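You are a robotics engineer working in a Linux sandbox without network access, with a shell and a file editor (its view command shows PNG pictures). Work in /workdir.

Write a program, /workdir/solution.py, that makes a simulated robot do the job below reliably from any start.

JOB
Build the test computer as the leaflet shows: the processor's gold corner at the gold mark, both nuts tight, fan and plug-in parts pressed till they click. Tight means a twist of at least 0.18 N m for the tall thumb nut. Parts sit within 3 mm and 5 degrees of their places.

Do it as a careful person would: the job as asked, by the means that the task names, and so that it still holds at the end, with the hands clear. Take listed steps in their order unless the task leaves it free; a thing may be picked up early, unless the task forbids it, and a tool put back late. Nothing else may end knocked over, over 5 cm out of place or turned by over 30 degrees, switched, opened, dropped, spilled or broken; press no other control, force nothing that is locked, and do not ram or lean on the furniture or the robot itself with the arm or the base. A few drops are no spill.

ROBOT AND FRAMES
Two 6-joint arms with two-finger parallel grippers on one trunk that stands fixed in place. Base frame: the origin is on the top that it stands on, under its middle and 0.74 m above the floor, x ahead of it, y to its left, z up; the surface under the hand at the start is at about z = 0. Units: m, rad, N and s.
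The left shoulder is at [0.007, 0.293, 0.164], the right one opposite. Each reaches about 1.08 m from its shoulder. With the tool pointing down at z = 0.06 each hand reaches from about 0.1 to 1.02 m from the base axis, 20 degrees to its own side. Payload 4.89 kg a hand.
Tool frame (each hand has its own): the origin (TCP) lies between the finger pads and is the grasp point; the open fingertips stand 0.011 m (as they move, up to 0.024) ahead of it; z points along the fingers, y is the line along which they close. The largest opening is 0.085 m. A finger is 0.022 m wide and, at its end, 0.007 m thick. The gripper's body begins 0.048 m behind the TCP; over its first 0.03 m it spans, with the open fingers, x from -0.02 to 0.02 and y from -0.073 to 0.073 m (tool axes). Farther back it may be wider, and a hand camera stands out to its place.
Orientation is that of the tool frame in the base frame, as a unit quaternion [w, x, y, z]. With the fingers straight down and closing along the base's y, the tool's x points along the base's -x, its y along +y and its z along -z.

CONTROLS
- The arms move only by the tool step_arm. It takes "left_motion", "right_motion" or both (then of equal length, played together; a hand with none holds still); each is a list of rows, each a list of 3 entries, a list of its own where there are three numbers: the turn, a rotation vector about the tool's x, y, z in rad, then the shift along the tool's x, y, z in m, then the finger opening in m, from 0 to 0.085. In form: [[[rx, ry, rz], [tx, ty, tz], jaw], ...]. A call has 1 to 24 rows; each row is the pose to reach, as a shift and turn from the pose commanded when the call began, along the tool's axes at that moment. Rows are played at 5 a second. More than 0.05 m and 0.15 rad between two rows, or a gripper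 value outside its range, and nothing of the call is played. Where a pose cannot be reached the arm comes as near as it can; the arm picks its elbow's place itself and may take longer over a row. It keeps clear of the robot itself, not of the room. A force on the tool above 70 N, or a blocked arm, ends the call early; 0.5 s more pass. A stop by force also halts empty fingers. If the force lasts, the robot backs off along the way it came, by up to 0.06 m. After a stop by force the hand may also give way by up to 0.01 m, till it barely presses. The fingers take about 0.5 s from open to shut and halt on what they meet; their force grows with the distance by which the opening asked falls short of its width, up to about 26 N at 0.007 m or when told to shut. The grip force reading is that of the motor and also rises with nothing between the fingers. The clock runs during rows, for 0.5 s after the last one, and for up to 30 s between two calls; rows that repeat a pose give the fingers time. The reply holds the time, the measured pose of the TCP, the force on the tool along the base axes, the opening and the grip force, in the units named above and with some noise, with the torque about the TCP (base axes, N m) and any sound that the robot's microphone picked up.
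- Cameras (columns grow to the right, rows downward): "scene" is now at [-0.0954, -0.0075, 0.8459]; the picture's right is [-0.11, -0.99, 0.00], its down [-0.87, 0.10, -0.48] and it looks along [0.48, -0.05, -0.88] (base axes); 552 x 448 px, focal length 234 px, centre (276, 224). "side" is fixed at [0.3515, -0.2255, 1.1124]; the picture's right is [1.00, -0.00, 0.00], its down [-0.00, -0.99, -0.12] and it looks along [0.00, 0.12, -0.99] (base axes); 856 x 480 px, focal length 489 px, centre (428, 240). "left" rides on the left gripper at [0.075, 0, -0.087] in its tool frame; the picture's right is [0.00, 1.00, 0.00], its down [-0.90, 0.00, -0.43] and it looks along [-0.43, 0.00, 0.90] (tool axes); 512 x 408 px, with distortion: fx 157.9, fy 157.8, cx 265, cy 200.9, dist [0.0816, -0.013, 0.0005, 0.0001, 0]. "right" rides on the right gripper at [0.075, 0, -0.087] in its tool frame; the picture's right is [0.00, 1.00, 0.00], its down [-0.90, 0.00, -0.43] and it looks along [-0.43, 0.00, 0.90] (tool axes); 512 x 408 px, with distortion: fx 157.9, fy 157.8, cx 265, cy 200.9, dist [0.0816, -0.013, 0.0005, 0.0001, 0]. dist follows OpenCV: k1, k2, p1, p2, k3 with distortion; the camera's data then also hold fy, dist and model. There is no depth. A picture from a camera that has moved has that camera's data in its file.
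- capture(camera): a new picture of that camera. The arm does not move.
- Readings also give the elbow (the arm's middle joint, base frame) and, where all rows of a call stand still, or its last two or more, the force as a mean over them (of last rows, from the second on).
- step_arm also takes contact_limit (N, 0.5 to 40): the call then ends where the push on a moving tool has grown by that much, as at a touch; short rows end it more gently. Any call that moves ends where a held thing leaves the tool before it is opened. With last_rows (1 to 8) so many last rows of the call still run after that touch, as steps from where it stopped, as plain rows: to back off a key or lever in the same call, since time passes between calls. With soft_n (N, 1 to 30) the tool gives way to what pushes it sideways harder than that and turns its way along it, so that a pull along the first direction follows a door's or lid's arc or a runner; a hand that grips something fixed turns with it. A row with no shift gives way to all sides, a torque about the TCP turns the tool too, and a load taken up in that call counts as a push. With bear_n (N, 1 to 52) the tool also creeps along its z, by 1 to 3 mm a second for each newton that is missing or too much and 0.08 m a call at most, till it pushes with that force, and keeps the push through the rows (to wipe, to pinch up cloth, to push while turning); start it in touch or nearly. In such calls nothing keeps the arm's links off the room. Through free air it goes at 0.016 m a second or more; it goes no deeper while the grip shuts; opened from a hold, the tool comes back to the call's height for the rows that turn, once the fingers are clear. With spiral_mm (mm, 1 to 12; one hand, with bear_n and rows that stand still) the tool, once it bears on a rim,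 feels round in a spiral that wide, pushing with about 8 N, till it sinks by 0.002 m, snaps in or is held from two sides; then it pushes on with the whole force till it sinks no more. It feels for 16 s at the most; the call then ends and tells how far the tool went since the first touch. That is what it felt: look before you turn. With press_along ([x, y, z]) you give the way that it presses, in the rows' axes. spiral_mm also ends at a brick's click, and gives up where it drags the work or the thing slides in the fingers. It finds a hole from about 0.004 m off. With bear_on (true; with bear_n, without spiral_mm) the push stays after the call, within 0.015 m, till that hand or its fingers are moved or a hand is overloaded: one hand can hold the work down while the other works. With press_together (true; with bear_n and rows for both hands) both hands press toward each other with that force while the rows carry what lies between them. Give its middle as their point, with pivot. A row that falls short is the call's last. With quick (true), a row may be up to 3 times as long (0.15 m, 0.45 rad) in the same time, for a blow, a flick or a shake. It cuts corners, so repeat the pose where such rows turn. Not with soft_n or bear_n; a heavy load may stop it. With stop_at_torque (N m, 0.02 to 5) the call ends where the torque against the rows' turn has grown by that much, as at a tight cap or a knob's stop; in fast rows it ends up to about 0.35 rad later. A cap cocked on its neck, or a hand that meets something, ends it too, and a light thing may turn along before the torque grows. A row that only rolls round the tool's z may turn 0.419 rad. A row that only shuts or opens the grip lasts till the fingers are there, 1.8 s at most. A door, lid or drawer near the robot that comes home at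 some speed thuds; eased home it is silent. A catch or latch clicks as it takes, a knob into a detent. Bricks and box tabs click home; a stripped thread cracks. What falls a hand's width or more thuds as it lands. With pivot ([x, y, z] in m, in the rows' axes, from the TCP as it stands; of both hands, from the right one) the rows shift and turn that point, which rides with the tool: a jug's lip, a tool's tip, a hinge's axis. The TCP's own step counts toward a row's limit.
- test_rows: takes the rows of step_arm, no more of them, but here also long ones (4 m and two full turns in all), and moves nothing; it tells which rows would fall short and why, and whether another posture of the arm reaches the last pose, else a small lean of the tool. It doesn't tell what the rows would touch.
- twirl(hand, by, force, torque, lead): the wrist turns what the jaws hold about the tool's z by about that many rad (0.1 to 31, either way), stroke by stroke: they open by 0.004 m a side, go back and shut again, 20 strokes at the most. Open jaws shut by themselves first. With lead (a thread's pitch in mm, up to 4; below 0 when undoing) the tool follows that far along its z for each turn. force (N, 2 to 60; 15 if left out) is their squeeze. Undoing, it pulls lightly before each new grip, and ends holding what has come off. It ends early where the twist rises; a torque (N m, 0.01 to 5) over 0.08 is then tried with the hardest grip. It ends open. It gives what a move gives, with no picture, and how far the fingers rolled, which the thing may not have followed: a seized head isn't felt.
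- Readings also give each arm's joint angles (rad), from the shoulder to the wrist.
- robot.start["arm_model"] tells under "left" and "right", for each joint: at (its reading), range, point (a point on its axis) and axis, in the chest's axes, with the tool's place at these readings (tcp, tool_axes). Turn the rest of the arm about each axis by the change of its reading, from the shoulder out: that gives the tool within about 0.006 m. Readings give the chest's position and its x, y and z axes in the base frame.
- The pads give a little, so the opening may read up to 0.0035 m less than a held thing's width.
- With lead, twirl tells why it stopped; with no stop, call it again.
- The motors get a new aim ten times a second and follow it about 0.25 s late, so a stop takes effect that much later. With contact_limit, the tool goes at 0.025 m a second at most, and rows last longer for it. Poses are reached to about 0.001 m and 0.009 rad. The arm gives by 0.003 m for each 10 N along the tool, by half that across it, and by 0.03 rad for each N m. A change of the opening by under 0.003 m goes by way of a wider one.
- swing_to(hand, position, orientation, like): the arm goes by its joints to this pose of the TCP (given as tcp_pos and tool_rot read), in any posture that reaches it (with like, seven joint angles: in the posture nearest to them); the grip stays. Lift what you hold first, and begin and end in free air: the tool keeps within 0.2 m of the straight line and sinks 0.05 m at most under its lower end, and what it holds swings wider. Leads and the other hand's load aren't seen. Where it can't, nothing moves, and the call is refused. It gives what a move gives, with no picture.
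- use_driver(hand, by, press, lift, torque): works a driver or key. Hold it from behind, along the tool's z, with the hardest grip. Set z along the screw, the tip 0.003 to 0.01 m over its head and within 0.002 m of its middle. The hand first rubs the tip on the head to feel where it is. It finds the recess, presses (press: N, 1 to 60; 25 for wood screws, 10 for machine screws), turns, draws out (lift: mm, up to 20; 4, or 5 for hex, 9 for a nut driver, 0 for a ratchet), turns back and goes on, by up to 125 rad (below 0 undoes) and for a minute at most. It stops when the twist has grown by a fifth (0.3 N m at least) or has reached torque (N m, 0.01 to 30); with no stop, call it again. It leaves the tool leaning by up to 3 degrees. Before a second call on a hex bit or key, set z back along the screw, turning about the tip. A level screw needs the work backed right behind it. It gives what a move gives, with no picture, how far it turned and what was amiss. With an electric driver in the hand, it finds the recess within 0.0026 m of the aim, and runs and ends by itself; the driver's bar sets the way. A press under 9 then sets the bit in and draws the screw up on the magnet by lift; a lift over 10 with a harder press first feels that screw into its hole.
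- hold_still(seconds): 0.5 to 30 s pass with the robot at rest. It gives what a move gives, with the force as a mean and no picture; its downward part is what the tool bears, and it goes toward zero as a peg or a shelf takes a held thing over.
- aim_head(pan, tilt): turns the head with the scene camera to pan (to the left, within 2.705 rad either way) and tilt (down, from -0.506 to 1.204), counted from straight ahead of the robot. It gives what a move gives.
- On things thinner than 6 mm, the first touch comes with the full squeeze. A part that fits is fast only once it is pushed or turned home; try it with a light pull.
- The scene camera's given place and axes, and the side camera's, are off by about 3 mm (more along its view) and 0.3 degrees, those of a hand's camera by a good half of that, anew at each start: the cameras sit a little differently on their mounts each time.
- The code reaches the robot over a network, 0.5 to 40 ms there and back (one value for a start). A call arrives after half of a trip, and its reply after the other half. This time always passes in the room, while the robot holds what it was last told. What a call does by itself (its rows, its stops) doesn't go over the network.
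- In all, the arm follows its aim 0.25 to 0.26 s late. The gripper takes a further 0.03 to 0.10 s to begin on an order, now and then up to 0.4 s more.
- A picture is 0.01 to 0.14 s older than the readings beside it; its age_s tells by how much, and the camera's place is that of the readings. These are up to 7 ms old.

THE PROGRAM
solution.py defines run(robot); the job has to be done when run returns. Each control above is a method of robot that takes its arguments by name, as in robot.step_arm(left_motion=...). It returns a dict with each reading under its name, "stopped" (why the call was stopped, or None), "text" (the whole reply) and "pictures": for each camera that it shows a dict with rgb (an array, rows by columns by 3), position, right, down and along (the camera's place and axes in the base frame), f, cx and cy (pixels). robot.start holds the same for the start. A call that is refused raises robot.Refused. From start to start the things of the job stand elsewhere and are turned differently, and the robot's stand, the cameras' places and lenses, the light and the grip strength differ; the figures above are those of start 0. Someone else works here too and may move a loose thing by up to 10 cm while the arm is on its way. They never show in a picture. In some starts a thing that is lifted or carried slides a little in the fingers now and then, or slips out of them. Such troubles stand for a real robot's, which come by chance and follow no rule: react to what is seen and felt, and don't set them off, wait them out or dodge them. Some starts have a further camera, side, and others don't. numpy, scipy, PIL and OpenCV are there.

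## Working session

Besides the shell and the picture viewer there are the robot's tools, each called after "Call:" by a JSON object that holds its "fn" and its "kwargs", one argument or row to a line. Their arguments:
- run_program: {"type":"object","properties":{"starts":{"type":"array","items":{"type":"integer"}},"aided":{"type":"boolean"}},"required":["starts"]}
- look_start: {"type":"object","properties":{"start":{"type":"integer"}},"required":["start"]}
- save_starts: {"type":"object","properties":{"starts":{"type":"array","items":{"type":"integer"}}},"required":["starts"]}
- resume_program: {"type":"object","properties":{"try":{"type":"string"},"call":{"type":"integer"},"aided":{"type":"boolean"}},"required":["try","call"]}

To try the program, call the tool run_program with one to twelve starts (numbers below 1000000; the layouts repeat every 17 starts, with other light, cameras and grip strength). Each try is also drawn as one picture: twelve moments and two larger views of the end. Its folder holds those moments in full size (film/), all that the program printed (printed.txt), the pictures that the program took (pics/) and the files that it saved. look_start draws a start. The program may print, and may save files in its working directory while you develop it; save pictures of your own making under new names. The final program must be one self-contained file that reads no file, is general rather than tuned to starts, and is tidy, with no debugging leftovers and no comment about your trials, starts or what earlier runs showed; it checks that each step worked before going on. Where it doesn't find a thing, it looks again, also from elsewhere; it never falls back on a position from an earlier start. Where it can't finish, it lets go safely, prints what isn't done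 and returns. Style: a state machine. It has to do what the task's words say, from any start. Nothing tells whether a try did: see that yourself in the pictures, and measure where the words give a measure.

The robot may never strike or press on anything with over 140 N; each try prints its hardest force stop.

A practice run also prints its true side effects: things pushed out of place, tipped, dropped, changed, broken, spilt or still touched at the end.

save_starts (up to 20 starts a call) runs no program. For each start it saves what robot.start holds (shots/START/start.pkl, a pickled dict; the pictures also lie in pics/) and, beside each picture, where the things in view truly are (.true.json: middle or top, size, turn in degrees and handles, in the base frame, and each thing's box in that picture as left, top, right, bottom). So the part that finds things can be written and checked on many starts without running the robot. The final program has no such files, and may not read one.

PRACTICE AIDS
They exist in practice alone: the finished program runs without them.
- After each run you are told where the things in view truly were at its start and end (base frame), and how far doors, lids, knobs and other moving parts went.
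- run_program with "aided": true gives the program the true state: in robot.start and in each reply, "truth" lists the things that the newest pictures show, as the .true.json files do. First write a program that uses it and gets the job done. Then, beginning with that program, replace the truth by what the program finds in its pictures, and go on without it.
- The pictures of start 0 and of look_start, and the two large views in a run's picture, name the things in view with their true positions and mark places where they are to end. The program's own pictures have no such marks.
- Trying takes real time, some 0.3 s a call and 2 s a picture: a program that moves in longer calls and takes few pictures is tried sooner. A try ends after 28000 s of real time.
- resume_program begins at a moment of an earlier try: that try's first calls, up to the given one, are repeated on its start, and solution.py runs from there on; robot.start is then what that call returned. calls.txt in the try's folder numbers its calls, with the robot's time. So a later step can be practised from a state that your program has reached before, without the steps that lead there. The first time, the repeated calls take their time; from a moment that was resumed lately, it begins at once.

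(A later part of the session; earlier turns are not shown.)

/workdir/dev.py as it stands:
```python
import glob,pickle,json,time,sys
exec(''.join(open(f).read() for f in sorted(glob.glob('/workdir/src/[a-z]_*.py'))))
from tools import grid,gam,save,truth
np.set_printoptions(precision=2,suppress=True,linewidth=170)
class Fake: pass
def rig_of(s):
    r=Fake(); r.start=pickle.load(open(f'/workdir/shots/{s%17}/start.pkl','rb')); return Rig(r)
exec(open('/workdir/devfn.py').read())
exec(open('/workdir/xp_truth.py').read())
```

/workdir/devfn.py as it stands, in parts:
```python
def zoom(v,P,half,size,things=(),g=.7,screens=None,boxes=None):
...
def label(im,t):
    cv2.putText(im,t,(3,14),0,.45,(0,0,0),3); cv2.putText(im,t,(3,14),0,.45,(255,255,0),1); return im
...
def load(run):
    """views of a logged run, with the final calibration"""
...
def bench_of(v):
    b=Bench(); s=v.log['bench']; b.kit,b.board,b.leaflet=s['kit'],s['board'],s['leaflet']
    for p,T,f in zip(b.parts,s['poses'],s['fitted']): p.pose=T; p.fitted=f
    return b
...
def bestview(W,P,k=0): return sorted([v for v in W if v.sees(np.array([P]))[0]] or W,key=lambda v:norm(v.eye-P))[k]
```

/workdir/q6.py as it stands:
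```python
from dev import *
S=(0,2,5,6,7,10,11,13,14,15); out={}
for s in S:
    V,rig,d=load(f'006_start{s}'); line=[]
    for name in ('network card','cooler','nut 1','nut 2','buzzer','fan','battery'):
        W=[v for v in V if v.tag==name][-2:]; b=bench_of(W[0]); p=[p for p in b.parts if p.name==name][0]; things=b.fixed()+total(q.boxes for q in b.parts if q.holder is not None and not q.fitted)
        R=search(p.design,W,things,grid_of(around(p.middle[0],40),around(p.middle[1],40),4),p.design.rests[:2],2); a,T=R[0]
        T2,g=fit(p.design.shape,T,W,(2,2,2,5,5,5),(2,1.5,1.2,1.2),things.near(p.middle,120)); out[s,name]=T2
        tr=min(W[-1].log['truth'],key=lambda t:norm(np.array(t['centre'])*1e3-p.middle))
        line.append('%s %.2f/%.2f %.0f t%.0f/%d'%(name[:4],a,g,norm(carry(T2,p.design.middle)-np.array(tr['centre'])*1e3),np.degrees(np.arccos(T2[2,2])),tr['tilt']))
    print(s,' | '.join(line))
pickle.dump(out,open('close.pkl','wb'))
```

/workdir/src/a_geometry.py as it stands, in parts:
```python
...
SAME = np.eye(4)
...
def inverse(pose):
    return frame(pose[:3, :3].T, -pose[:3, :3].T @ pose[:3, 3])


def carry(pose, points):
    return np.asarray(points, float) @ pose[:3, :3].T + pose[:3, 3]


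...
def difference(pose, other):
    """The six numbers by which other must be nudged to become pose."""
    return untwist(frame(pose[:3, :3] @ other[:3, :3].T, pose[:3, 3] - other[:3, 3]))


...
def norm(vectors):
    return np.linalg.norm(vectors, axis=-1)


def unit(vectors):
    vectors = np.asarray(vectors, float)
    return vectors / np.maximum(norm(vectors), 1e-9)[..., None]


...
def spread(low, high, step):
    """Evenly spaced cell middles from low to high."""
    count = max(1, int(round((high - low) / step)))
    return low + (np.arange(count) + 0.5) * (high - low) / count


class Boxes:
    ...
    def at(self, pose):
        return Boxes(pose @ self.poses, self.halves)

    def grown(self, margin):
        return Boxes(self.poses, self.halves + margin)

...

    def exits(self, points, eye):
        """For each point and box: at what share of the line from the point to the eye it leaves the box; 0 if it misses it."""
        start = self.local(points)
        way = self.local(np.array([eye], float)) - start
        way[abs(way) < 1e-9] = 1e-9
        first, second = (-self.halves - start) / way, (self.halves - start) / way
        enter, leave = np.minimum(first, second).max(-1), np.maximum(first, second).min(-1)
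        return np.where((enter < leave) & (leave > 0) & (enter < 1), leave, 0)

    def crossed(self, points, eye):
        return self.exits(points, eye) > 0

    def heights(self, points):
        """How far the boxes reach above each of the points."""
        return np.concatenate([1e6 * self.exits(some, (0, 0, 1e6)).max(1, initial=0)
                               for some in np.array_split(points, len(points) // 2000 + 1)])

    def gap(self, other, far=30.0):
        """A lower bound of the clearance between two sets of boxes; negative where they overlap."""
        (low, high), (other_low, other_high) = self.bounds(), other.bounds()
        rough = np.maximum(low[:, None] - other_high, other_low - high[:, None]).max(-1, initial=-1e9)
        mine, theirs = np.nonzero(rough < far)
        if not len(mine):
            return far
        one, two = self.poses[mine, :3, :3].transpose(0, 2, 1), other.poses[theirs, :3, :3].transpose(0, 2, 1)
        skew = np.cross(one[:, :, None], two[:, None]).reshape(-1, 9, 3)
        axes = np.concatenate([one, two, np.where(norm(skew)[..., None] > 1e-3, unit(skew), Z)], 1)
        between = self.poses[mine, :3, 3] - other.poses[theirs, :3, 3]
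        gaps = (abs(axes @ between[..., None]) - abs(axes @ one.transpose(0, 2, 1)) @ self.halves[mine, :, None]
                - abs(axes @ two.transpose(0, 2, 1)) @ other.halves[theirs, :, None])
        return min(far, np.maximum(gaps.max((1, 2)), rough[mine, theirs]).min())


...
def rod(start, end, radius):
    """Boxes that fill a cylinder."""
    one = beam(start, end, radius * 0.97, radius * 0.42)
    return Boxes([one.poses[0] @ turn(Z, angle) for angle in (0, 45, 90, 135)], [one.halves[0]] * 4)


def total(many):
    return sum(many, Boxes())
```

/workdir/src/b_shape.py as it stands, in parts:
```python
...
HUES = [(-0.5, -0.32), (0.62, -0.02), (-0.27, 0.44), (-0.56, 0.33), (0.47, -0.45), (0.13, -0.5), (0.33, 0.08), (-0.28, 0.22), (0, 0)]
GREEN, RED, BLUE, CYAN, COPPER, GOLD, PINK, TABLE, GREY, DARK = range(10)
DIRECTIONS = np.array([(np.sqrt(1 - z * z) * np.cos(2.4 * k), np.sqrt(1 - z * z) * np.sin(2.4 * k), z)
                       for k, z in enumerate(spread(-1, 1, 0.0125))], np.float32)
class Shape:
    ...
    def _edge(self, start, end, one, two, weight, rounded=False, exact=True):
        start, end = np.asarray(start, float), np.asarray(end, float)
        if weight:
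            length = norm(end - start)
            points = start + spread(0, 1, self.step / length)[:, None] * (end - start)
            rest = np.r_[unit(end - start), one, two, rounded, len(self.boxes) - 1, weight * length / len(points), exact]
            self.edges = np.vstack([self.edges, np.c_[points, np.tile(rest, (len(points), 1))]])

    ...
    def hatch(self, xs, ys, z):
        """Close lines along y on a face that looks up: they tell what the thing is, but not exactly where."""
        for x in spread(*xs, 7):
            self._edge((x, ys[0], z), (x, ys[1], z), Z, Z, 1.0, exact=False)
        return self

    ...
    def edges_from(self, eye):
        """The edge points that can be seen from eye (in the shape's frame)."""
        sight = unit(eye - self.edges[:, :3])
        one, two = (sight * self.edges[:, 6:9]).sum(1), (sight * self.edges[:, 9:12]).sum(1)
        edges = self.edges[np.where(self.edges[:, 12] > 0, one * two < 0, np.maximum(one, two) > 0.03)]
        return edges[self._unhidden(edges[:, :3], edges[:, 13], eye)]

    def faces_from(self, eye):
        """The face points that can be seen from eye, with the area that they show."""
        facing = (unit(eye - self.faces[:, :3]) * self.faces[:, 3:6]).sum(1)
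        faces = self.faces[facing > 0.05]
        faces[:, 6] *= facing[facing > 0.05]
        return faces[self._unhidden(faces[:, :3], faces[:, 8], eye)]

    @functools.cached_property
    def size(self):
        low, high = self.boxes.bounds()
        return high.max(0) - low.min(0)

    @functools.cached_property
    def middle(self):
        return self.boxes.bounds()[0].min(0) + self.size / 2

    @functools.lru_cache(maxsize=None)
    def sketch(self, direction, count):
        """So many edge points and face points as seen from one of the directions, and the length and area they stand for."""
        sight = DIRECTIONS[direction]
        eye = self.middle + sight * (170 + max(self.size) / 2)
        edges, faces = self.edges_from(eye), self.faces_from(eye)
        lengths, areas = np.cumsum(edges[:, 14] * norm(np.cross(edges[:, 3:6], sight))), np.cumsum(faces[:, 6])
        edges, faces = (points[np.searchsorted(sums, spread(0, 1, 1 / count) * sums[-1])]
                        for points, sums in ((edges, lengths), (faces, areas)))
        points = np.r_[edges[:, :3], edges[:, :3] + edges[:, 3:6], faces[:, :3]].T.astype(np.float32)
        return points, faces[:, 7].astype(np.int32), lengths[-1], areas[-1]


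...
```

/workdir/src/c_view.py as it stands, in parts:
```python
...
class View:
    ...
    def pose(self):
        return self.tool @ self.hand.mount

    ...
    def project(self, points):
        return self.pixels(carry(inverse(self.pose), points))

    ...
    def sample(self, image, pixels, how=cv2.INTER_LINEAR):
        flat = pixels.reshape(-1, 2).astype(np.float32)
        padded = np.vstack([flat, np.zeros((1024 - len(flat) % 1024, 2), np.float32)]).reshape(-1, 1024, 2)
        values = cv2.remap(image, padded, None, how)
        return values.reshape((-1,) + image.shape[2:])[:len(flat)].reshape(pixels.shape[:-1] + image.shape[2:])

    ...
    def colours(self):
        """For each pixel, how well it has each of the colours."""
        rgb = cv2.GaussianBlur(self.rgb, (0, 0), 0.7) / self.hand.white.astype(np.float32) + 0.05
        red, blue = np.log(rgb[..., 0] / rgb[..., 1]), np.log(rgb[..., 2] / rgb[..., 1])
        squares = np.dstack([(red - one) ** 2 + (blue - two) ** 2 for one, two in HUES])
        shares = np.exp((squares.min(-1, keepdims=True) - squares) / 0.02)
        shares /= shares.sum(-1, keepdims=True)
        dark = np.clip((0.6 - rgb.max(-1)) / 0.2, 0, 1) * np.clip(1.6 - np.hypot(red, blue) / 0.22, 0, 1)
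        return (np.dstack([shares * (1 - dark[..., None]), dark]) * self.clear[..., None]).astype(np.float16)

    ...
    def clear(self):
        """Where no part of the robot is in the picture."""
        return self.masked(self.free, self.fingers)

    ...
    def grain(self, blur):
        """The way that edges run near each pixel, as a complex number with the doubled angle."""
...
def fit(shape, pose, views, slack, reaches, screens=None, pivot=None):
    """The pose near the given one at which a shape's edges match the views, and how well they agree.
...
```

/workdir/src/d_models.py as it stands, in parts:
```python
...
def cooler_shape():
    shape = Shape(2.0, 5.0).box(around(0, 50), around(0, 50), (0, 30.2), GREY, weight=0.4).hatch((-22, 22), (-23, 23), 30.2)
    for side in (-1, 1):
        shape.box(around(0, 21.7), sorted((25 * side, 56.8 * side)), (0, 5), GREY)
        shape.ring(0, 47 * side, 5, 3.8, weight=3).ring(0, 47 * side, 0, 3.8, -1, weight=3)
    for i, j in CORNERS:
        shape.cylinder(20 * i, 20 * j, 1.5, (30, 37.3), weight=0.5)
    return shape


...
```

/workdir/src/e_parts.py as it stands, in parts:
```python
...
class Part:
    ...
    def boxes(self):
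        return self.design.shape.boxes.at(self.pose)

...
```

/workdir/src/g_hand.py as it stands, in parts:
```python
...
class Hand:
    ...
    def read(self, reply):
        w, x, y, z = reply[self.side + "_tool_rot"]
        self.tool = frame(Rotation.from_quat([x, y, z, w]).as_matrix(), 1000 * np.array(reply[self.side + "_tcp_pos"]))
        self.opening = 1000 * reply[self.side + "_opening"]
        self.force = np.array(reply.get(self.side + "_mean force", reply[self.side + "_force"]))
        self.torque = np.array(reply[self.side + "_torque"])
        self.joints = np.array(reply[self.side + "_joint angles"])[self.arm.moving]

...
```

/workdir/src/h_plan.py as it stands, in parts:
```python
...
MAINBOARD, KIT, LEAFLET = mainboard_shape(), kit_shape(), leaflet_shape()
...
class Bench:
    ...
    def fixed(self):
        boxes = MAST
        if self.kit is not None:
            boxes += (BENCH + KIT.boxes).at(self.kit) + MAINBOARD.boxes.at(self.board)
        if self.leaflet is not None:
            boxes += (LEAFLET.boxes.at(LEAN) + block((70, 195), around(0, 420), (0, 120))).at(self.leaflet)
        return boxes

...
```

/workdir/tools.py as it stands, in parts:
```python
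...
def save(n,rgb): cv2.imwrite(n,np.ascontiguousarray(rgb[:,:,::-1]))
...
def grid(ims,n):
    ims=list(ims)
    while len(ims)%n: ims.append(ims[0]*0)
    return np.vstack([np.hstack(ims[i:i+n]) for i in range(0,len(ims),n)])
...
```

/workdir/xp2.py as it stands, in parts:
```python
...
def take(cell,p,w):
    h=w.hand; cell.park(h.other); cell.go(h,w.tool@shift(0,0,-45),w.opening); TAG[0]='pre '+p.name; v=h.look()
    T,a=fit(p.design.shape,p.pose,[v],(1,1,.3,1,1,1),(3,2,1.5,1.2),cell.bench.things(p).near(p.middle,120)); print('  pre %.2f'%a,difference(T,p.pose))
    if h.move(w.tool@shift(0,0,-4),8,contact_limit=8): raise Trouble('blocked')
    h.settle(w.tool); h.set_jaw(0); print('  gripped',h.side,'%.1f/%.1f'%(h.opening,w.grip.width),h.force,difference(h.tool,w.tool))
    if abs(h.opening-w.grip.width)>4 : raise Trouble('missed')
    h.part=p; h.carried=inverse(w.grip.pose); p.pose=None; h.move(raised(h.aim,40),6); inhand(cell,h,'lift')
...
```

View /workdir/v/a.png

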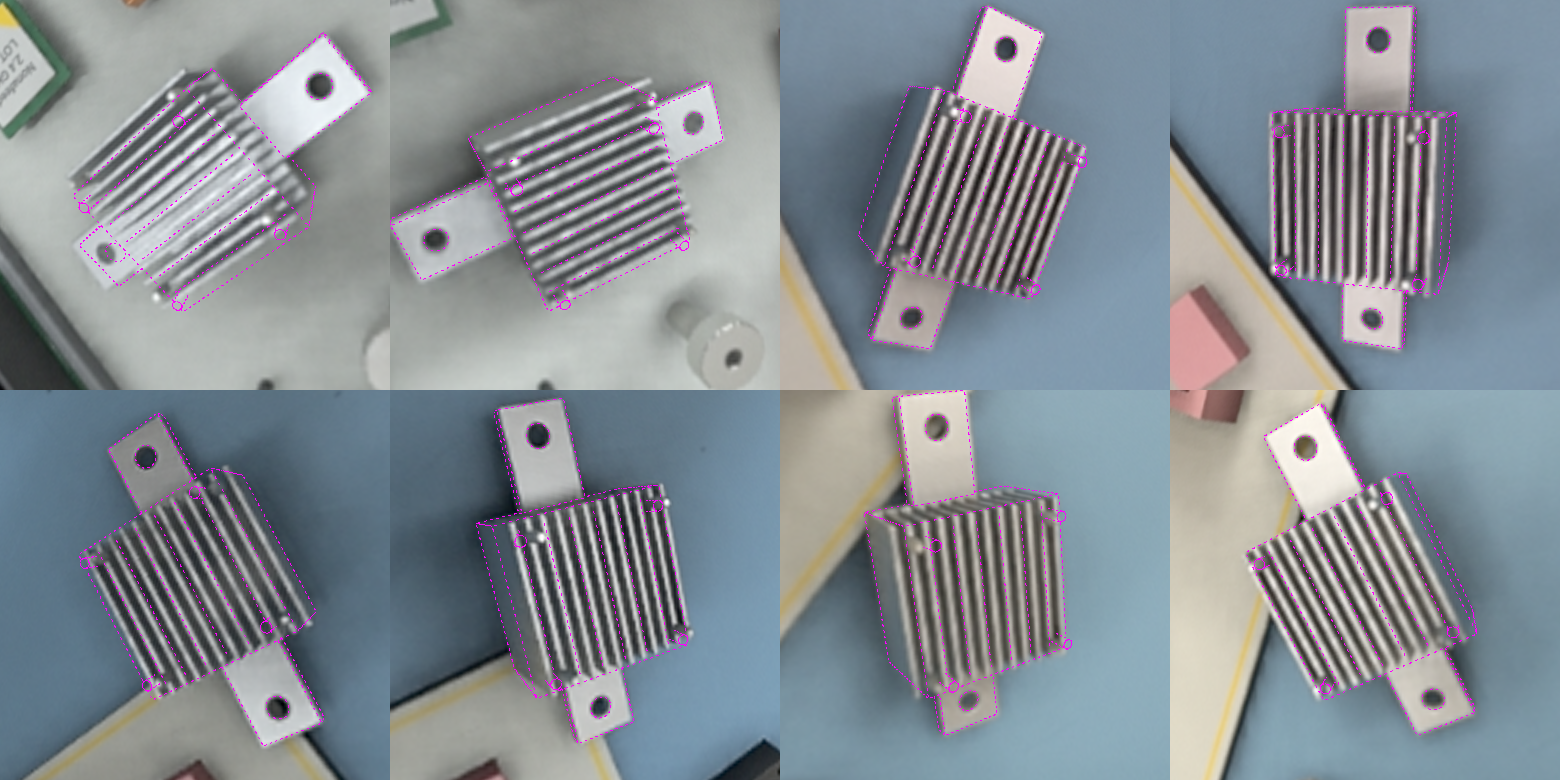

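```bash
cd /workdir && python3 - <<'E'
s=open('src/a_geometry.py').read()
a=s.index("    def exits("); b=s.index("    def gap(")
s=s[:a]+'''    def crossed(self, points, eye):
        """For each point and box: does the box cut the line from the point to the eye?"""
        start = self.local(points)
        way = self.local(np.array([eye], float)) - start
        way[abs(way) < 1e-9] = 1e-9
        first, second = (-self.halves - start) / way, (self.halves - start) / way
        enter, leave = np.minimum(first, second).max(-1), np.maximum(first, second).min(-1)
        return (enter < leave) & (leave > 0) & (enter < 1)

    def corners(self):
        signs = np.array(list(itertools.product((-1, 1), repeat=3)))
        return (signs * self.halves[:, None]) @ self.poses[:, :3, :3].transpose(0, 2, 1) + self.poses[:, None, :3, 3]

'''+s[b:]
open('src/a_geometry.py','w').write(s)
s=open('src/b_shape.py').read()
s=s.replace('''        for x in spread(*xs, 7):
            self._edge((x, ys[0], z), (x, ys[1], z), Z, Z, 1.0, exact=False)
''','''        for k, x in enumerate(spread(*xs, 0.4)):
            y = np.interp(0.618 * k % 1, (0, 1), ys)
            self._edge((x, y - 1, z), (x, y + 1, z), Z, Z, 1.2, exact=False)
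''').replace("GREY, DARK = range(10)","GREY, DARK, METAL = range(11)")
a=s.index("    @functools.lru_cache(maxsize=None)\n    def sketch"); b=s.index("# ----",a)
s=s[:a]+'''    @functools.cached_property
    def colour(self):
        return np.bincount(self.faces[:, 7].astype(int), self.faces[:, 6]).argmax()

    @functools.lru_cache(maxsize=None)
    def sketch(self, direction, count):
        """As seen from one of the directions: so many points on edges, beside those along the edges, on faces and
        round the outline; the colours of the face points; the length of the edges and the area of the faces."""
        sight = DIRECTIONS[direction]
        eye = self.middle + sight * (170 + max(self.size) / 2)
        edges, faces = self.edges_from(eye), self.faces_from(eye)
        outside = np.concatenate([edges[:, :3] + side * unit(np.cross(edges[:, 3:6], sight)) for side in (-5, 5)])
        outside = outside[~self.boxes.grown(2.5).crossed(2 * outside - eye, eye).any(1)]
        sums = [np.cumsum(edges[:, 14] * norm(np.cross(edges[:, 3:6], sight))), np.cumsum(faces[:, 6]), np.arange(len(outside))]
        edges, faces, outside = (points[np.searchsorted(upto, spread(0, 1, 1 / count) * upto[-1])]
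                                 for points, upto in zip((edges, faces, outside), sums))
        points = np.r_[edges[:, :3], edges[:, :3] + edges[:, 3:6], faces[:, :3], outside[::2]].T.astype(np.float32)
        return points, faces[:, 7].astype(np.int32), sums[0][-1], sums[1][-1]


'''+s[b:]
open('src/b_shape.py','w').write(s)
s=open('src/c_view.py').read()
s=s.replace("        return (np.dstack([shares * (1 - dark[..., None]), dark]) * self.clear[..., None]).astype(np.float16)",
"        shares *= 1 - dark[..., None]\n        return (np.dstack([shares, dark, shares[..., GREY] + dark]) * self.clear[..., None]).astype(np.float16)")
open('src/c_view.py','w').write(s)
s=open('src/d_models.py').read()
s=s.replace("(0, 30.2), GREY, weight=0.4).hatch((-22, 22), (-23, 23), 30.2)","(0, 30.2), METAL, weight=0.7).hatch((-22, 22), (-22, 22), 30.2)").replace("(30, 37.3), weight=0.5)","(30, 37.3), weight=1.5)")
s=s.replace("(0, 5), GREY)\n        shape.ring","(0, 5), METAL)\n        shape.ring")
open('src/d_models.py','w').write(s)
E
cat > src/f_find.py <<'E'


# ----------------------------------------------------------------------------
# Finding things
# ----------------------------------------------------------------------------

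CHANCE = np.random.default_rng(0)


def middles_of(shape, poses):
    return poses[..., :3, :3] @ shape.middle + poses[..., :3, 3]


def likeness(shape, poses, views, blur=0.7, count=90):
    """For each of many poses: how much the views look as if the shape were there. About 1 is a good likeness."""
    middles = middles_of(shape, poses)
    _, _, usual_length, usual_area = shape.sketch(np.argmax(abs(DIRECTIONS) @ (1 / shape.size)), count)
    evidence, weights = np.zeros(len(poses)), np.full(len(poses), 0.03)
    for view in views:
        distances = norm(middles - view.eye)
        chosen = np.nonzero((distances < 320 + max(shape.size)) & ((middles - view.eye) @ view.pose[:3, 2] > 0.45 * distances))[0]
        for some in np.array_split(chosen, len(chosen) // 500 + 1) if len(chosen) else []:
            local = (inverse(view.pose) @ poses[some])[:, :3].astype(np.float32)
            sights = np.einsum("ni,nij->nj", view.eye - middles[some], poses[some, :3, :3])
            directions, which = np.unique(np.argmax(sights.astype(np.float32) @ DIRECTIONS.T, 1), return_inverse=True)
            points, colours, lengths, areas = (np.array(many)[which] for many in zip(*(shape.sketch(k, count) for k in directions)))
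            spots, cells = view.cells(local[:, :, :3] @ points + local[:, :, 3:])
            on_edges, _, on_faces, outside = np.split(cells, (count, 2 * count, 3 * count), axis=1)
            along = (spots[:, count:2 * count] - spots[:, :count]) ** 2
            edges = ((view.grain(blur).take(on_edges) * along.conj()).real / (abs(along) + 1e-6)).mean(1)
            faces, beside = (view.colours.take(where * view.colours.shape[2] + colour).mean(1, dtype=np.float32)
                             for where, colour in ((on_faces, colours), (outside, shape.colour)))
            edges_seen, faces_seen = view.clear.take(on_edges).mean(1), view.clear.take(on_faces).mean(1)
            score = (1.6 * (edges - 0.1 * edges_seen) * np.sqrt(lengths / usual_length)
                     + (faces - 0.45 * faces_seen - 0.4 * beside) * np.sqrt(areas / usual_area))
            weight = (200 / distances[some]) ** 2 * edges_seen
            evidence[some] += weight * np.maximum(score, 0.3 * score)
            weights[some] += weight * edges_seen
    return evidence / weights


def jiggled(poses, pivot, slack, axes=SAME[:3, :3]):
    """Each pose shifted and turned by chance about its own pivot point, along the given axes."""
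    steps = CHANCE.normal(size=(len(poses), 2, 3)) * np.reshape(slack, (2, 3)) * CHANCE.uniform(0.1, 1.3, (len(poses), 2, 1))
    moved = poses.copy()
    moved[:, :3, :3] = Rotation.from_rotvec(steps[:, 1] @ axes.T, degrees=True).as_matrix() @ poses[:, :3, :3]
    moved[:, :3, 3] += (poses[:, :3, :3] - moved[:, :3, :3]) @ pivot + steps[:, 0] @ axes.T
    return moved


def climb(shape, crowds, views, slack, cost=None, pivot=None, axes=SAME[:3, :3]):
    """Improve rival crowds of poses by ever smaller chance steps, dropping the worse crowds on the way.

    Returns pairs of a likeness and a pose, the best first.
    """
    pivot = shape.middle if pivot is None else pivot
    for scale, blur, count, keep, rivals in ((1, 2.2, 36, 24, 10), (0.6, 1.2, 60, 16, 5), (0.25, 0.7, 90, 8, 5)):
        young = np.array(crowds)
        crowds, scores = young[:, :0], np.zeros((len(young), 0))
        for generation in range(5):
            flat = young.reshape(-1, 4, 4)
            merit = likeness(shape, flat, views, blur, count) - (cost(flat) if cost else 0)
            crowds, scores = np.concatenate([crowds, young], 1), np.c_[scores, merit.reshape(len(young), -1)]
            best = np.arange(len(young))[:, None], np.argsort(-scores, 1)[:, :keep]
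            crowds, scores = crowds[best], scores[best]
            parents = crowds[:, np.arange(120 + 500 // len(crowds)) % crowds.shape[1]]
            young = jiggled(parents.reshape(-1, 4, 4), pivot, np.multiply(slack, scale * 0.85 ** generation), axes).reshape(parents.shape)
        crowds = crowds[np.argsort(-scores[:, 0])[:rivals]]
    return sorted(zip(likeness(shape, crowds[:, 0], views), crowds[:, 0]), key=lambda pair: -pair[0])


class Floor:
    """A map of how high the known things reach, in cells of 2 mm."""

    def __init__(self, things):
        self.heights = np.zeros((800, 800), np.float32)
        for corners in sorted(things.corners(), key=lambda corners: corners[:, 2].max()):
            if corners[:, 2].min() < 58 and corners[:, 2].max() > 0:
                outline = cv2.convexHull((corners[:, 1::-1] / 2 + 400).round().astype(np.int32))
                cv2.fillConvexPoly(self.heights, outline, corners[:, 2].max())
        self.heights = cv2.erode(self.heights, np.ones((3, 3)))

    def under(self, x, y):
        return self.heights[tuple(np.clip(value / 2 + 400.5, 0, 799).astype(np.int32) for value in (x, y))]

    def sunk(self, shape, poses):
        """How far the shape would have to rise to rest on the things."""
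        hull = shape.edges[::len(shape.edges) // 100 + 1, :3].T.astype(np.float32)
        x, y, z = np.moveaxis(poses[:, :3, :3].astype(np.float32) @ hull + poses[:, :3, 3:].astype(np.float32), 1, 0)
        return (self.under(x, y) - z).max(1)


def search(design, views, things, places):
    """The likeliest poses of a part that lies at one of the places, each with its likeness."""
    shape, floor = design.shape, Floor(things)
    places = places[floor.under(places[:, 0], places[:, 1]) < 90]
    middles = places + (floor.under(places[:, 0], places[:, 1]) + 0.6 * min(shape.size))[:, None] * Z
    hints = np.zeros((2, len(places)))
    for view in views:
        busy = np.minimum(1, 6 * cv2.blur(abs(view.grain(0.7)), (21, 21)))
        tinted = np.minimum(1, 2 * cv2.blur(view.colours[..., shape.colour].astype(np.float32), (11, 11)))
        both = np.dstack([busy * tinted, view.clear]).astype(np.float32)
        hints += view.sample(both, view.project(middles)).T * (200 / norm(middles - view.eye)) ** 3
    odds = (hints[0] / (hints[1] + 0.1)) ** 2 + 1e-4
    count = 15000 + 3 * len(places)

    shares = 0.4 ** np.arange(len(design.rests))
    poses = np.array(design.rests)[CHANCE.choice(len(shares), count, p=shares / shares.sum())]
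    tilts = CHANCE.normal(size=(count, 3)) * (1, 1, 0) * CHANCE.choice((0, 0, 10, 30), (count, 1))
    spins = Rotation.from_rotvec(CHANCE.uniform(0, 360, (count, 1)) * Z + 0 * tilts, degrees=True) * Rotation.from_rotvec(tilts, degrees=True)
    poses[:, :3, :3] = spins.as_matrix() @ poses[:, :3, :3]
    poses[:, :3, 3] = places[CHANCE.choice(len(places), count, p=odds / odds.sum())] - poses[:, :3, :3] @ shape.middle
    poses[:, :2, 3] += CHANCE.uniform(-2.5, 2.5, (count, 2))
    poses[:, 2, 3] += np.concatenate([floor.sunk(shape, some) for some in np.array_split(poses, count // 2000)])

    scores, middles, crowds = likeness(shape, poses, views, 2.2, 20), middles_of(shape, poses), []
    for _ in range(6 + min(20, len(places) // 200)):
        near = np.nonzero(norm(middles - middles[np.argmax(scores)]) < 6 + 0.15 * max(shape.size))[0]
        crowds.append(poses[np.resize(near[np.argsort(-scores[near])], 100)])
        scores[near] -= 0.25

    def unrest(poses):
        return 0.05 * np.clip(abs(floor.sunk(shape, poses)) - 0.7, 0, 8) + 0.006 * middles_of(shape, poses)[:, 2]

    return climb(shape, crowds, views, (4, 4, 4, 10, 10, 10), unrest)


def grid_of(middle, half_x, half_y):
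    return np.array([(middle[0] + x, middle[1] + y, 0) for x in spread(-half_x, half_x, 5) for y in spread(-half_y, half_y, 5)])
E
cat > t_find.py <<'E'
from dev import *
import sys
starts=[int(a) for a in sys.argv[1:]] or (0,2,5,6,7,10,11,13,14,15)
out={}; G=grid_of((0,0),290,500); G=G[(abs(G[:,0])>90)|(abs(G[:,1])>130)]
for s in starts:
    V,rig,d=load(f'006_start{s}'); b=bench_of(V[3]); W=[v for v in V if v.tag in('survey','board')]; N={p.name:p for p in b.parts}
    things=b.fixed()+total(rod(h.arm.points[0]*(1,1,0),h.arm.points[0],85) for h in rig.hands)+total(q.boxes for q in b.parts if q.holder is not None)
    got=[]; line=[]; t=time.time()
    for name in ('fan','battery','network card','cooler','nut 1','nut 2','buzzer'):
        p=N[name]; true=[q.middle for q in b.parts if q.design is p.design]
        g=carry(b.kit,G)
        for B in got: g=g[B.distances(g+(0,0,B.poses[0,2,3])).min(1)>3]
        R=search(p.design,W,things+total(got),g); R=[r for r in R if not any(B.distances(middles_of(p.design.shape,r[1])[None]).min()<3 for B in got)]
        D=[min(norm(carry(T,p.design.middle)-m) for m in true) for a,T in R]; got.append(p.design.shape.boxes.at(R[0][1]))
        line.append('%s %.2f(%.0f)/%.2f'%(name[:4],R[0][0],D[0],max([a for (a,_),e in zip(R,D) if e>25],default=0)))
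    print(s,'%.0fs'%(time.time()-t),' '.join(line))
E
sed -i 's/grid_of(around(p.middle\[0\],40),around(p.middle\[1\],40),4),p.design.rests\[:2\],2)/grid_of(p.middle,20,20))/' q6.py
export OMP_NUM_THREADS=1 OPENBLAS_NUM_THREADS=1; python3 t_find.py > v/o1.txt 2>&1 & time python3 q6.py; wait; cat v/o1.txt
```

```text
0 netw 1.24/0.74 1 t90/90 | cool 1.13/0.75 0 t0/0 | nut  0.94/0.83 0 t0/0 | nut  0.86/0.75 1 t3/0 | buzz 0.97/0.85 1 t91/91 | fan 1.43/0.91 1 t13/13 | batt 1.06/0.60 2 t3/0
2 netw 1.28/0.82 2 t90/90 | cool 0.67/0.58 3 t5/0 | nut  0.99/0.78 0 t0/0 | nut  0.92/0.78 1 t1/0 | buzz 0.83/0.65 1 t91/91 | fan 1.36/0.81 1 t15/15 | batt 1.35/0.70 1 t1/0
5 netw 1.10/0.71 1 t88/88 | cool 1.07/0.78 0 t6/6 | nut  1.00/0.80 0 t1/0 | nut  1.28/0.86 0 t0/0 | buzz 1.36/0.86 0 t91/91 | fan 1.44/0.77 1 t23/23 | batt 1.35/0.64 0 t2/0
6 netw 1.08/0.74 1 t90/90 | cool 0.99/0.64 3 t11/11 | nut  0.92/0.70 3 t1/0 | nut  0.95/0.61 2 t1/0 | buzz 0.88/0.48 3 t177/180 | fan 1.29/0.75 3 t23/23 | batt 1.32/0.55 0 t89/90
7 netw 1.30/0.80 1 t105/105 | cool 1.06/0.75 0 t0/0 | nut  0.89/0.76 0 t0/0 | nut  1.14/0.83 1 t0/0 | buzz 1.06/0.77 2 t90/91 | fan 1.39/0.86 0 t9/9 | batt 1.05/0.65 2 t8/0
10 netw 0.99/0.66 1 t48/48 | cool 1.02/0.75 0 t1/0 | nut  0.98/0.83 0 t0/0 | nut  0.92/0.79 0 t0/0 | buzz 1.18/0.85 1 t91/91 | fan 1.39/0.89 1 t10/10 | batt 1.00/0.64 0 t1/0
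11 netw 1.03/0.73 1 t90/90 | cool 1.13/0.78 1 t0/0 | nut  0.87/0.74 0 t0/0 | nut  1.03/0.83 1 t1/0 | buzz 1.06/0.79 1 t89/91 | fan 1.43/0.80 1 t21/22 | batt 1.27/0.64 1 t1/0
13 netw 1.05/0.79 1 t90/90 | cool 1.02/0.76 1 t10/10 | nut  1.00/0.86 0 t0/0 | nut  0.82/0.72 0 t0/0 | buzz 0.92/0.88 1 t91/91 | fan 1.32/0.88 0 t0/0 | batt 1.00/0.69 1 t1/0
14 netw 1.33/0.72 1 t90/90 | cool 0.99/0.68 1 t10/10 | nut  0.95/0.71 0 t0/0 | nut  1.11/0.82 0 t0/0 | buzz 1.27/0.76 0 t92/91 | fan 1.49/0.77 1 t16/16 | batt 1.15/0.53 1 t14/14
15 netw 1.10/0.87 1 t91/92 | cool 0.99/0.73 1 t5/6 | nut  0.82/0.71 0 t0/0 | nut  0.96/0.79 0 t0/0 | buzz 1.07/0.84 1 t91/91 | fan 1.45/0.86 0 t8/9 | batt 1.12/0.74 0 t4/4
0 20s fan 1.15(1)/0.00 batt 0.93(2)/0.00 netw 1.01(3)/0.00 cool 0.80(1)/0.33 nut  0.76(0)/0.58 nut  0.75(0)/0.53 buzz 1.02(174)/1.02
2 19s fan 1.36(1)/0.00 batt 0.90(2)/0.00 netw 1.14(4)/0.00 cool 0.52(5)/0.00 nut  0.65(0)/0.63 nut  0.62(206)/0.62 buzz 0.82(1)/0.31
5 15s fan 1.25(1)/0.00 batt 1.25(1)/0.00 netw 1.13(3)/0.00 cool 0.89(0)/0.00 nut  0.97(1)/0.00 nut  0.70(1)/0.53 buzz 1.09(1)/0.25
6 18s fan 1.08(2)/0.00 batt 1.29(1)/0.00 netw 0.85(3)/0.00 cool 0.67(3)/0.31 nut  0.65(485)/0.65 nut  0.60(162)/0.60 buzz 0.83(3)/0.00
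7 17s fan 1.11(1)/0.00 batt 1.01(1)/0.00 netw 0.93(3)/0.00 cool 0.76(2)/0.30 nut  0.96(1)/0.00 nut  0.75(0)/0.50 buzz 0.73(7)/0.70
10 16s fan 1.13(2)/0.00 batt 1.07(1)/0.00 netw 0.68(2)/0.00 cool 0.78(1)/0.26 nut  0.72(0)/0.54 nut  0.65(587)/0.65 buzz 0.83(0)/0.48
11 17s fan 1.23(1)/0.00 batt 1.32(1)/0.00 netw 1.09(4)/0.00 cool 1.03(1)/0.00 nut  0.83(1)/0.61 nut  0.68(0)/0.58 buzz 0.77(8)/0.63
13 21s fan 1.21(1)/0.00 batt 1.06(1)/0.00 netw 0.92(3)/0.00 cool 0.79(1)/0.33 nut  0.69(1)/0.57 nut  0.69(0)/0.56 buzz 0.85(5)/0.00
14 18s fan 1.35(1)/0.00 batt 0.98(1)/0.00 netw 1.00(2)/0.00 cool 0.80(1)/0.00 nut  0.71(1)/0.65 nut  0.64(119)/0.64 buzz 0.77(5)/0.25
15 19s fan 1.15(2)/0.00 batt 0.91(1)/0.00 netw 0.76(2)/0.00 cool 0.63(0)/0.31 nut  0.79(0)/0.60 nut  0.66(1)/0.57 buzz 0.78(1)/0.38
real	0m49.283s
user	0m47.765s
sys	0m1.060s
```

```bash
cd /workdir && cat > q9.py <<'E'
from dev import *
G=grid_of((0,0),290,500); G=G[(abs(G[:,0])>90)|(abs(G[:,1])>130)]; ims=[]; C=pickle.load(open('close.pkl','rb'))
for s,name in ((0,'buzzer'),(7,'buzzer'),(11,'buzzer'),(2,'nut 1'),(6,'nut 1'),(10,'nut 1'),(14,'nut 1'),(11,'nut 1')):
    V,rig,d=load(f'006_start{s}'); b=bench_of(V[3]); W=[v for v in V if v.tag in('survey','board')]; N={p.name:p for p in b.parts}; p=N[name]
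    things=b.fixed()+total(rod(h.arm.points[0]*(1,1,0),h.arm.points[0],85) for h in rig.hands)+total(q.boxes for q in b.parts if q.holder is not None)+total(N[k].design.shape.boxes.at(C[s,k]) for k in ('fan','cooler','battery','network card'))
    true=[q.middle for q in b.parts if q.design is p.design]
    R=search(p.design,W,things,carry(b.kit,G)); R=[r for r in R if min(norm(middles_of(p.design.shape,r[1])-m) for m in true)>20][:3]
    print(s,name,[round(float(likeness(p.design.shape,C[s,q.name][None],W)[0]),2) for q in b.parts if q.design is p.design])
    for a,T in R[:(1 if 'buz' in name else 3)]:
        m=middles_of(p.design.shape,T); ims.append(label(zoom(bestview(W,m),m,40,260,[(p.design.shape,T)]),'%d %.2f z%.0f t%.0f'%(s,a,m[2],np.degrees(np.arccos(T[2,2])))))
save('v/a.png',grid(ims,6))
E
python3 q9.py
```

```text
0 buzzer [0.7]
7 buzzer [0.75]
11 buzzer [0.69]
2 nut 1 [0.64, 0.63]
6 nut 1 [0.17, 0.33]
10 nut 1 [0.7, 0.59]
14 nut 1 [0.67, 0.57]
11 nut 1 [0.64, 0.79]
```

View /workdir/v/a.png

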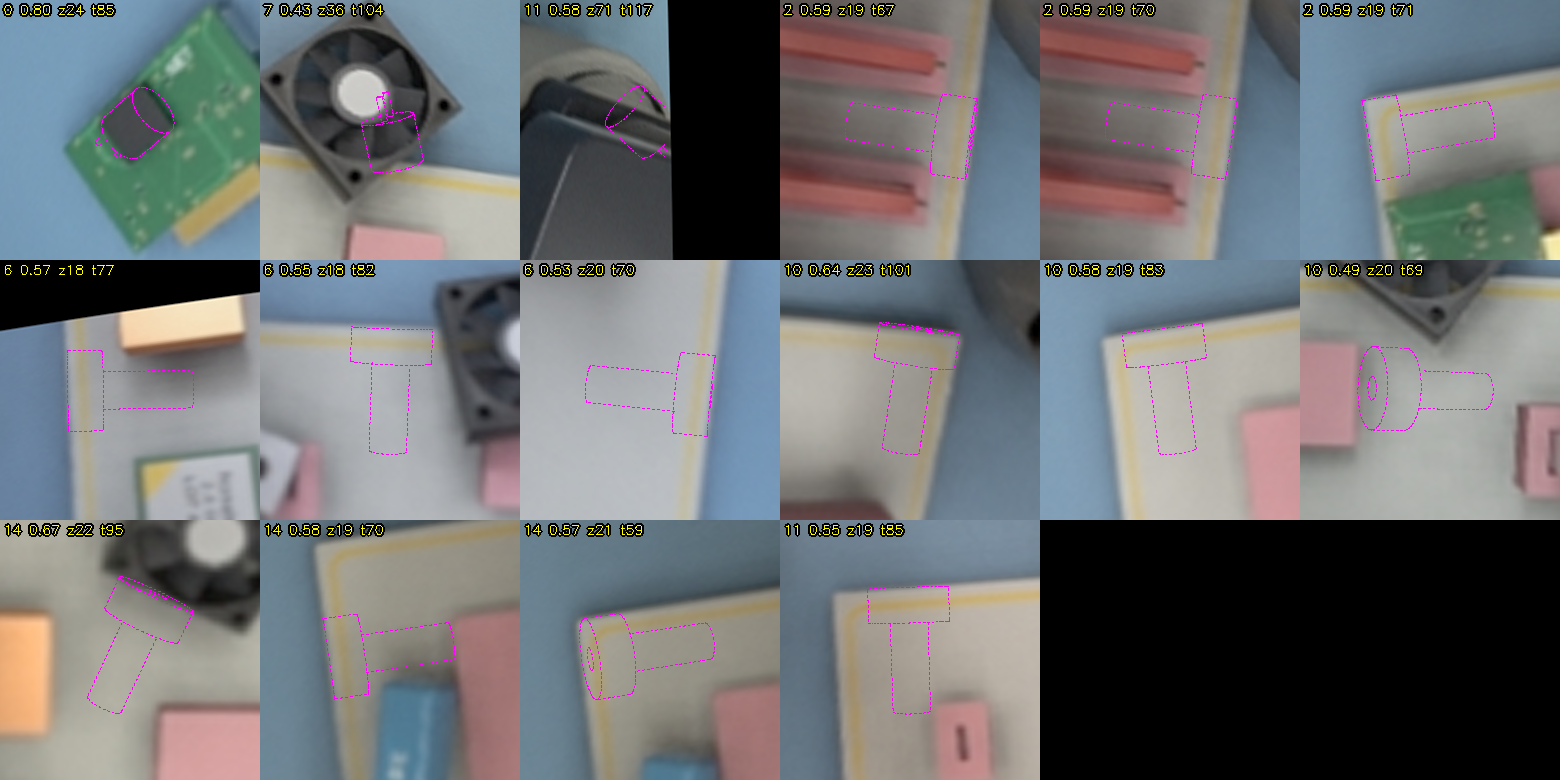

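```bash
cd /workdir && cat > q10.py <<'E'
from dev import *
ims=[]
for s in (6,14):
    V,rig,d=load(f'006_start{s}'); B=d['board']
    for v in V[:18]:
        if v.tag=='board' or norm(v.eye-B[:3,3])<300:
            T,a=fit(MAINBOARD,B,[v],[3,3,3,.3,.3,.5],(6,4,3,2,1.5,1.2)); a0=fit(MAINBOARD,B,[v],[.01]*6,(1.2,))[1]
            print(s,v.tag,v.hand.side,'%.2f %.2f'%(a0,a),difference(T,B))
            if s==6 and v.tag=='board': ims.append(zoom(v,carry(B,(0,-20,25)),90,520,[(MAINBOARD,B)]))
save('v/a.png',grid(ims[:3],3))
E
python3 q10.py
```

```text
6 board left 0.48 0.72 [ 0.51  2.2  -0.17 -0.27 -0.   -0.01]
6 board left 0.54 0.73 [ 2.36 -0.34 -1.05 -0.18  0.26 -0.13]
6 board left 0.49 0.54 [ 0.29 -0.25  0.39 -0.23  0.07 -0.17]
6 survey left 0.49 0.58 [ 0.02 -2.39  1.16 -0.65 -0.24 -0.1 ]
6 board right 0.72 0.73 [-0.   -0.    0.28  0.23  0.05 -0.04]
6 board right 0.79 0.79 [-0.07  0.08 -0.07 -0.1   0.06  0.04]
6 board right 0.76 0.78 [ 0.31  0.04  0.29 -0.05  0.14 -0.08]
6 survey right 0.74 0.78 [-0.64  0.08 -0.31  0.07  0.25 -0.04]
14 board left 0.73 0.75 [-0.24  0.07  0.54  0.07  0.19 -0.03]
14 board left 0.76 0.77 [ 0.18 -0.04 -0.17 -0.04 -0.04  0.01]
14 board left 0.67 0.68 [-0.12 -0.05  0.02 -0.15 -0.06 -0.04]
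14 survey left 0.63 0.65 [-0.22 -0.3  -0.34 -0.13 -0.12 -0.02]
14 survey left 0.60 0.61 [-0.05  0.36 -0.04  0.25  0.06 -0.02]
14 board right 0.66 0.69 [-0.06  0.26  0.24  0.07 -0.12  0.01]
14 board right 0.75 0.76 [ 0.03  0.09  0.03 -0.04 -0.08  0.03]
14 board right 0.73 0.74 [0.   0.14 0.36 0.04 0.01 0.  ]
14 survey right 0.74 0.74 [0.07 0.02 0.14 0.19 0.04 0.  ]
```

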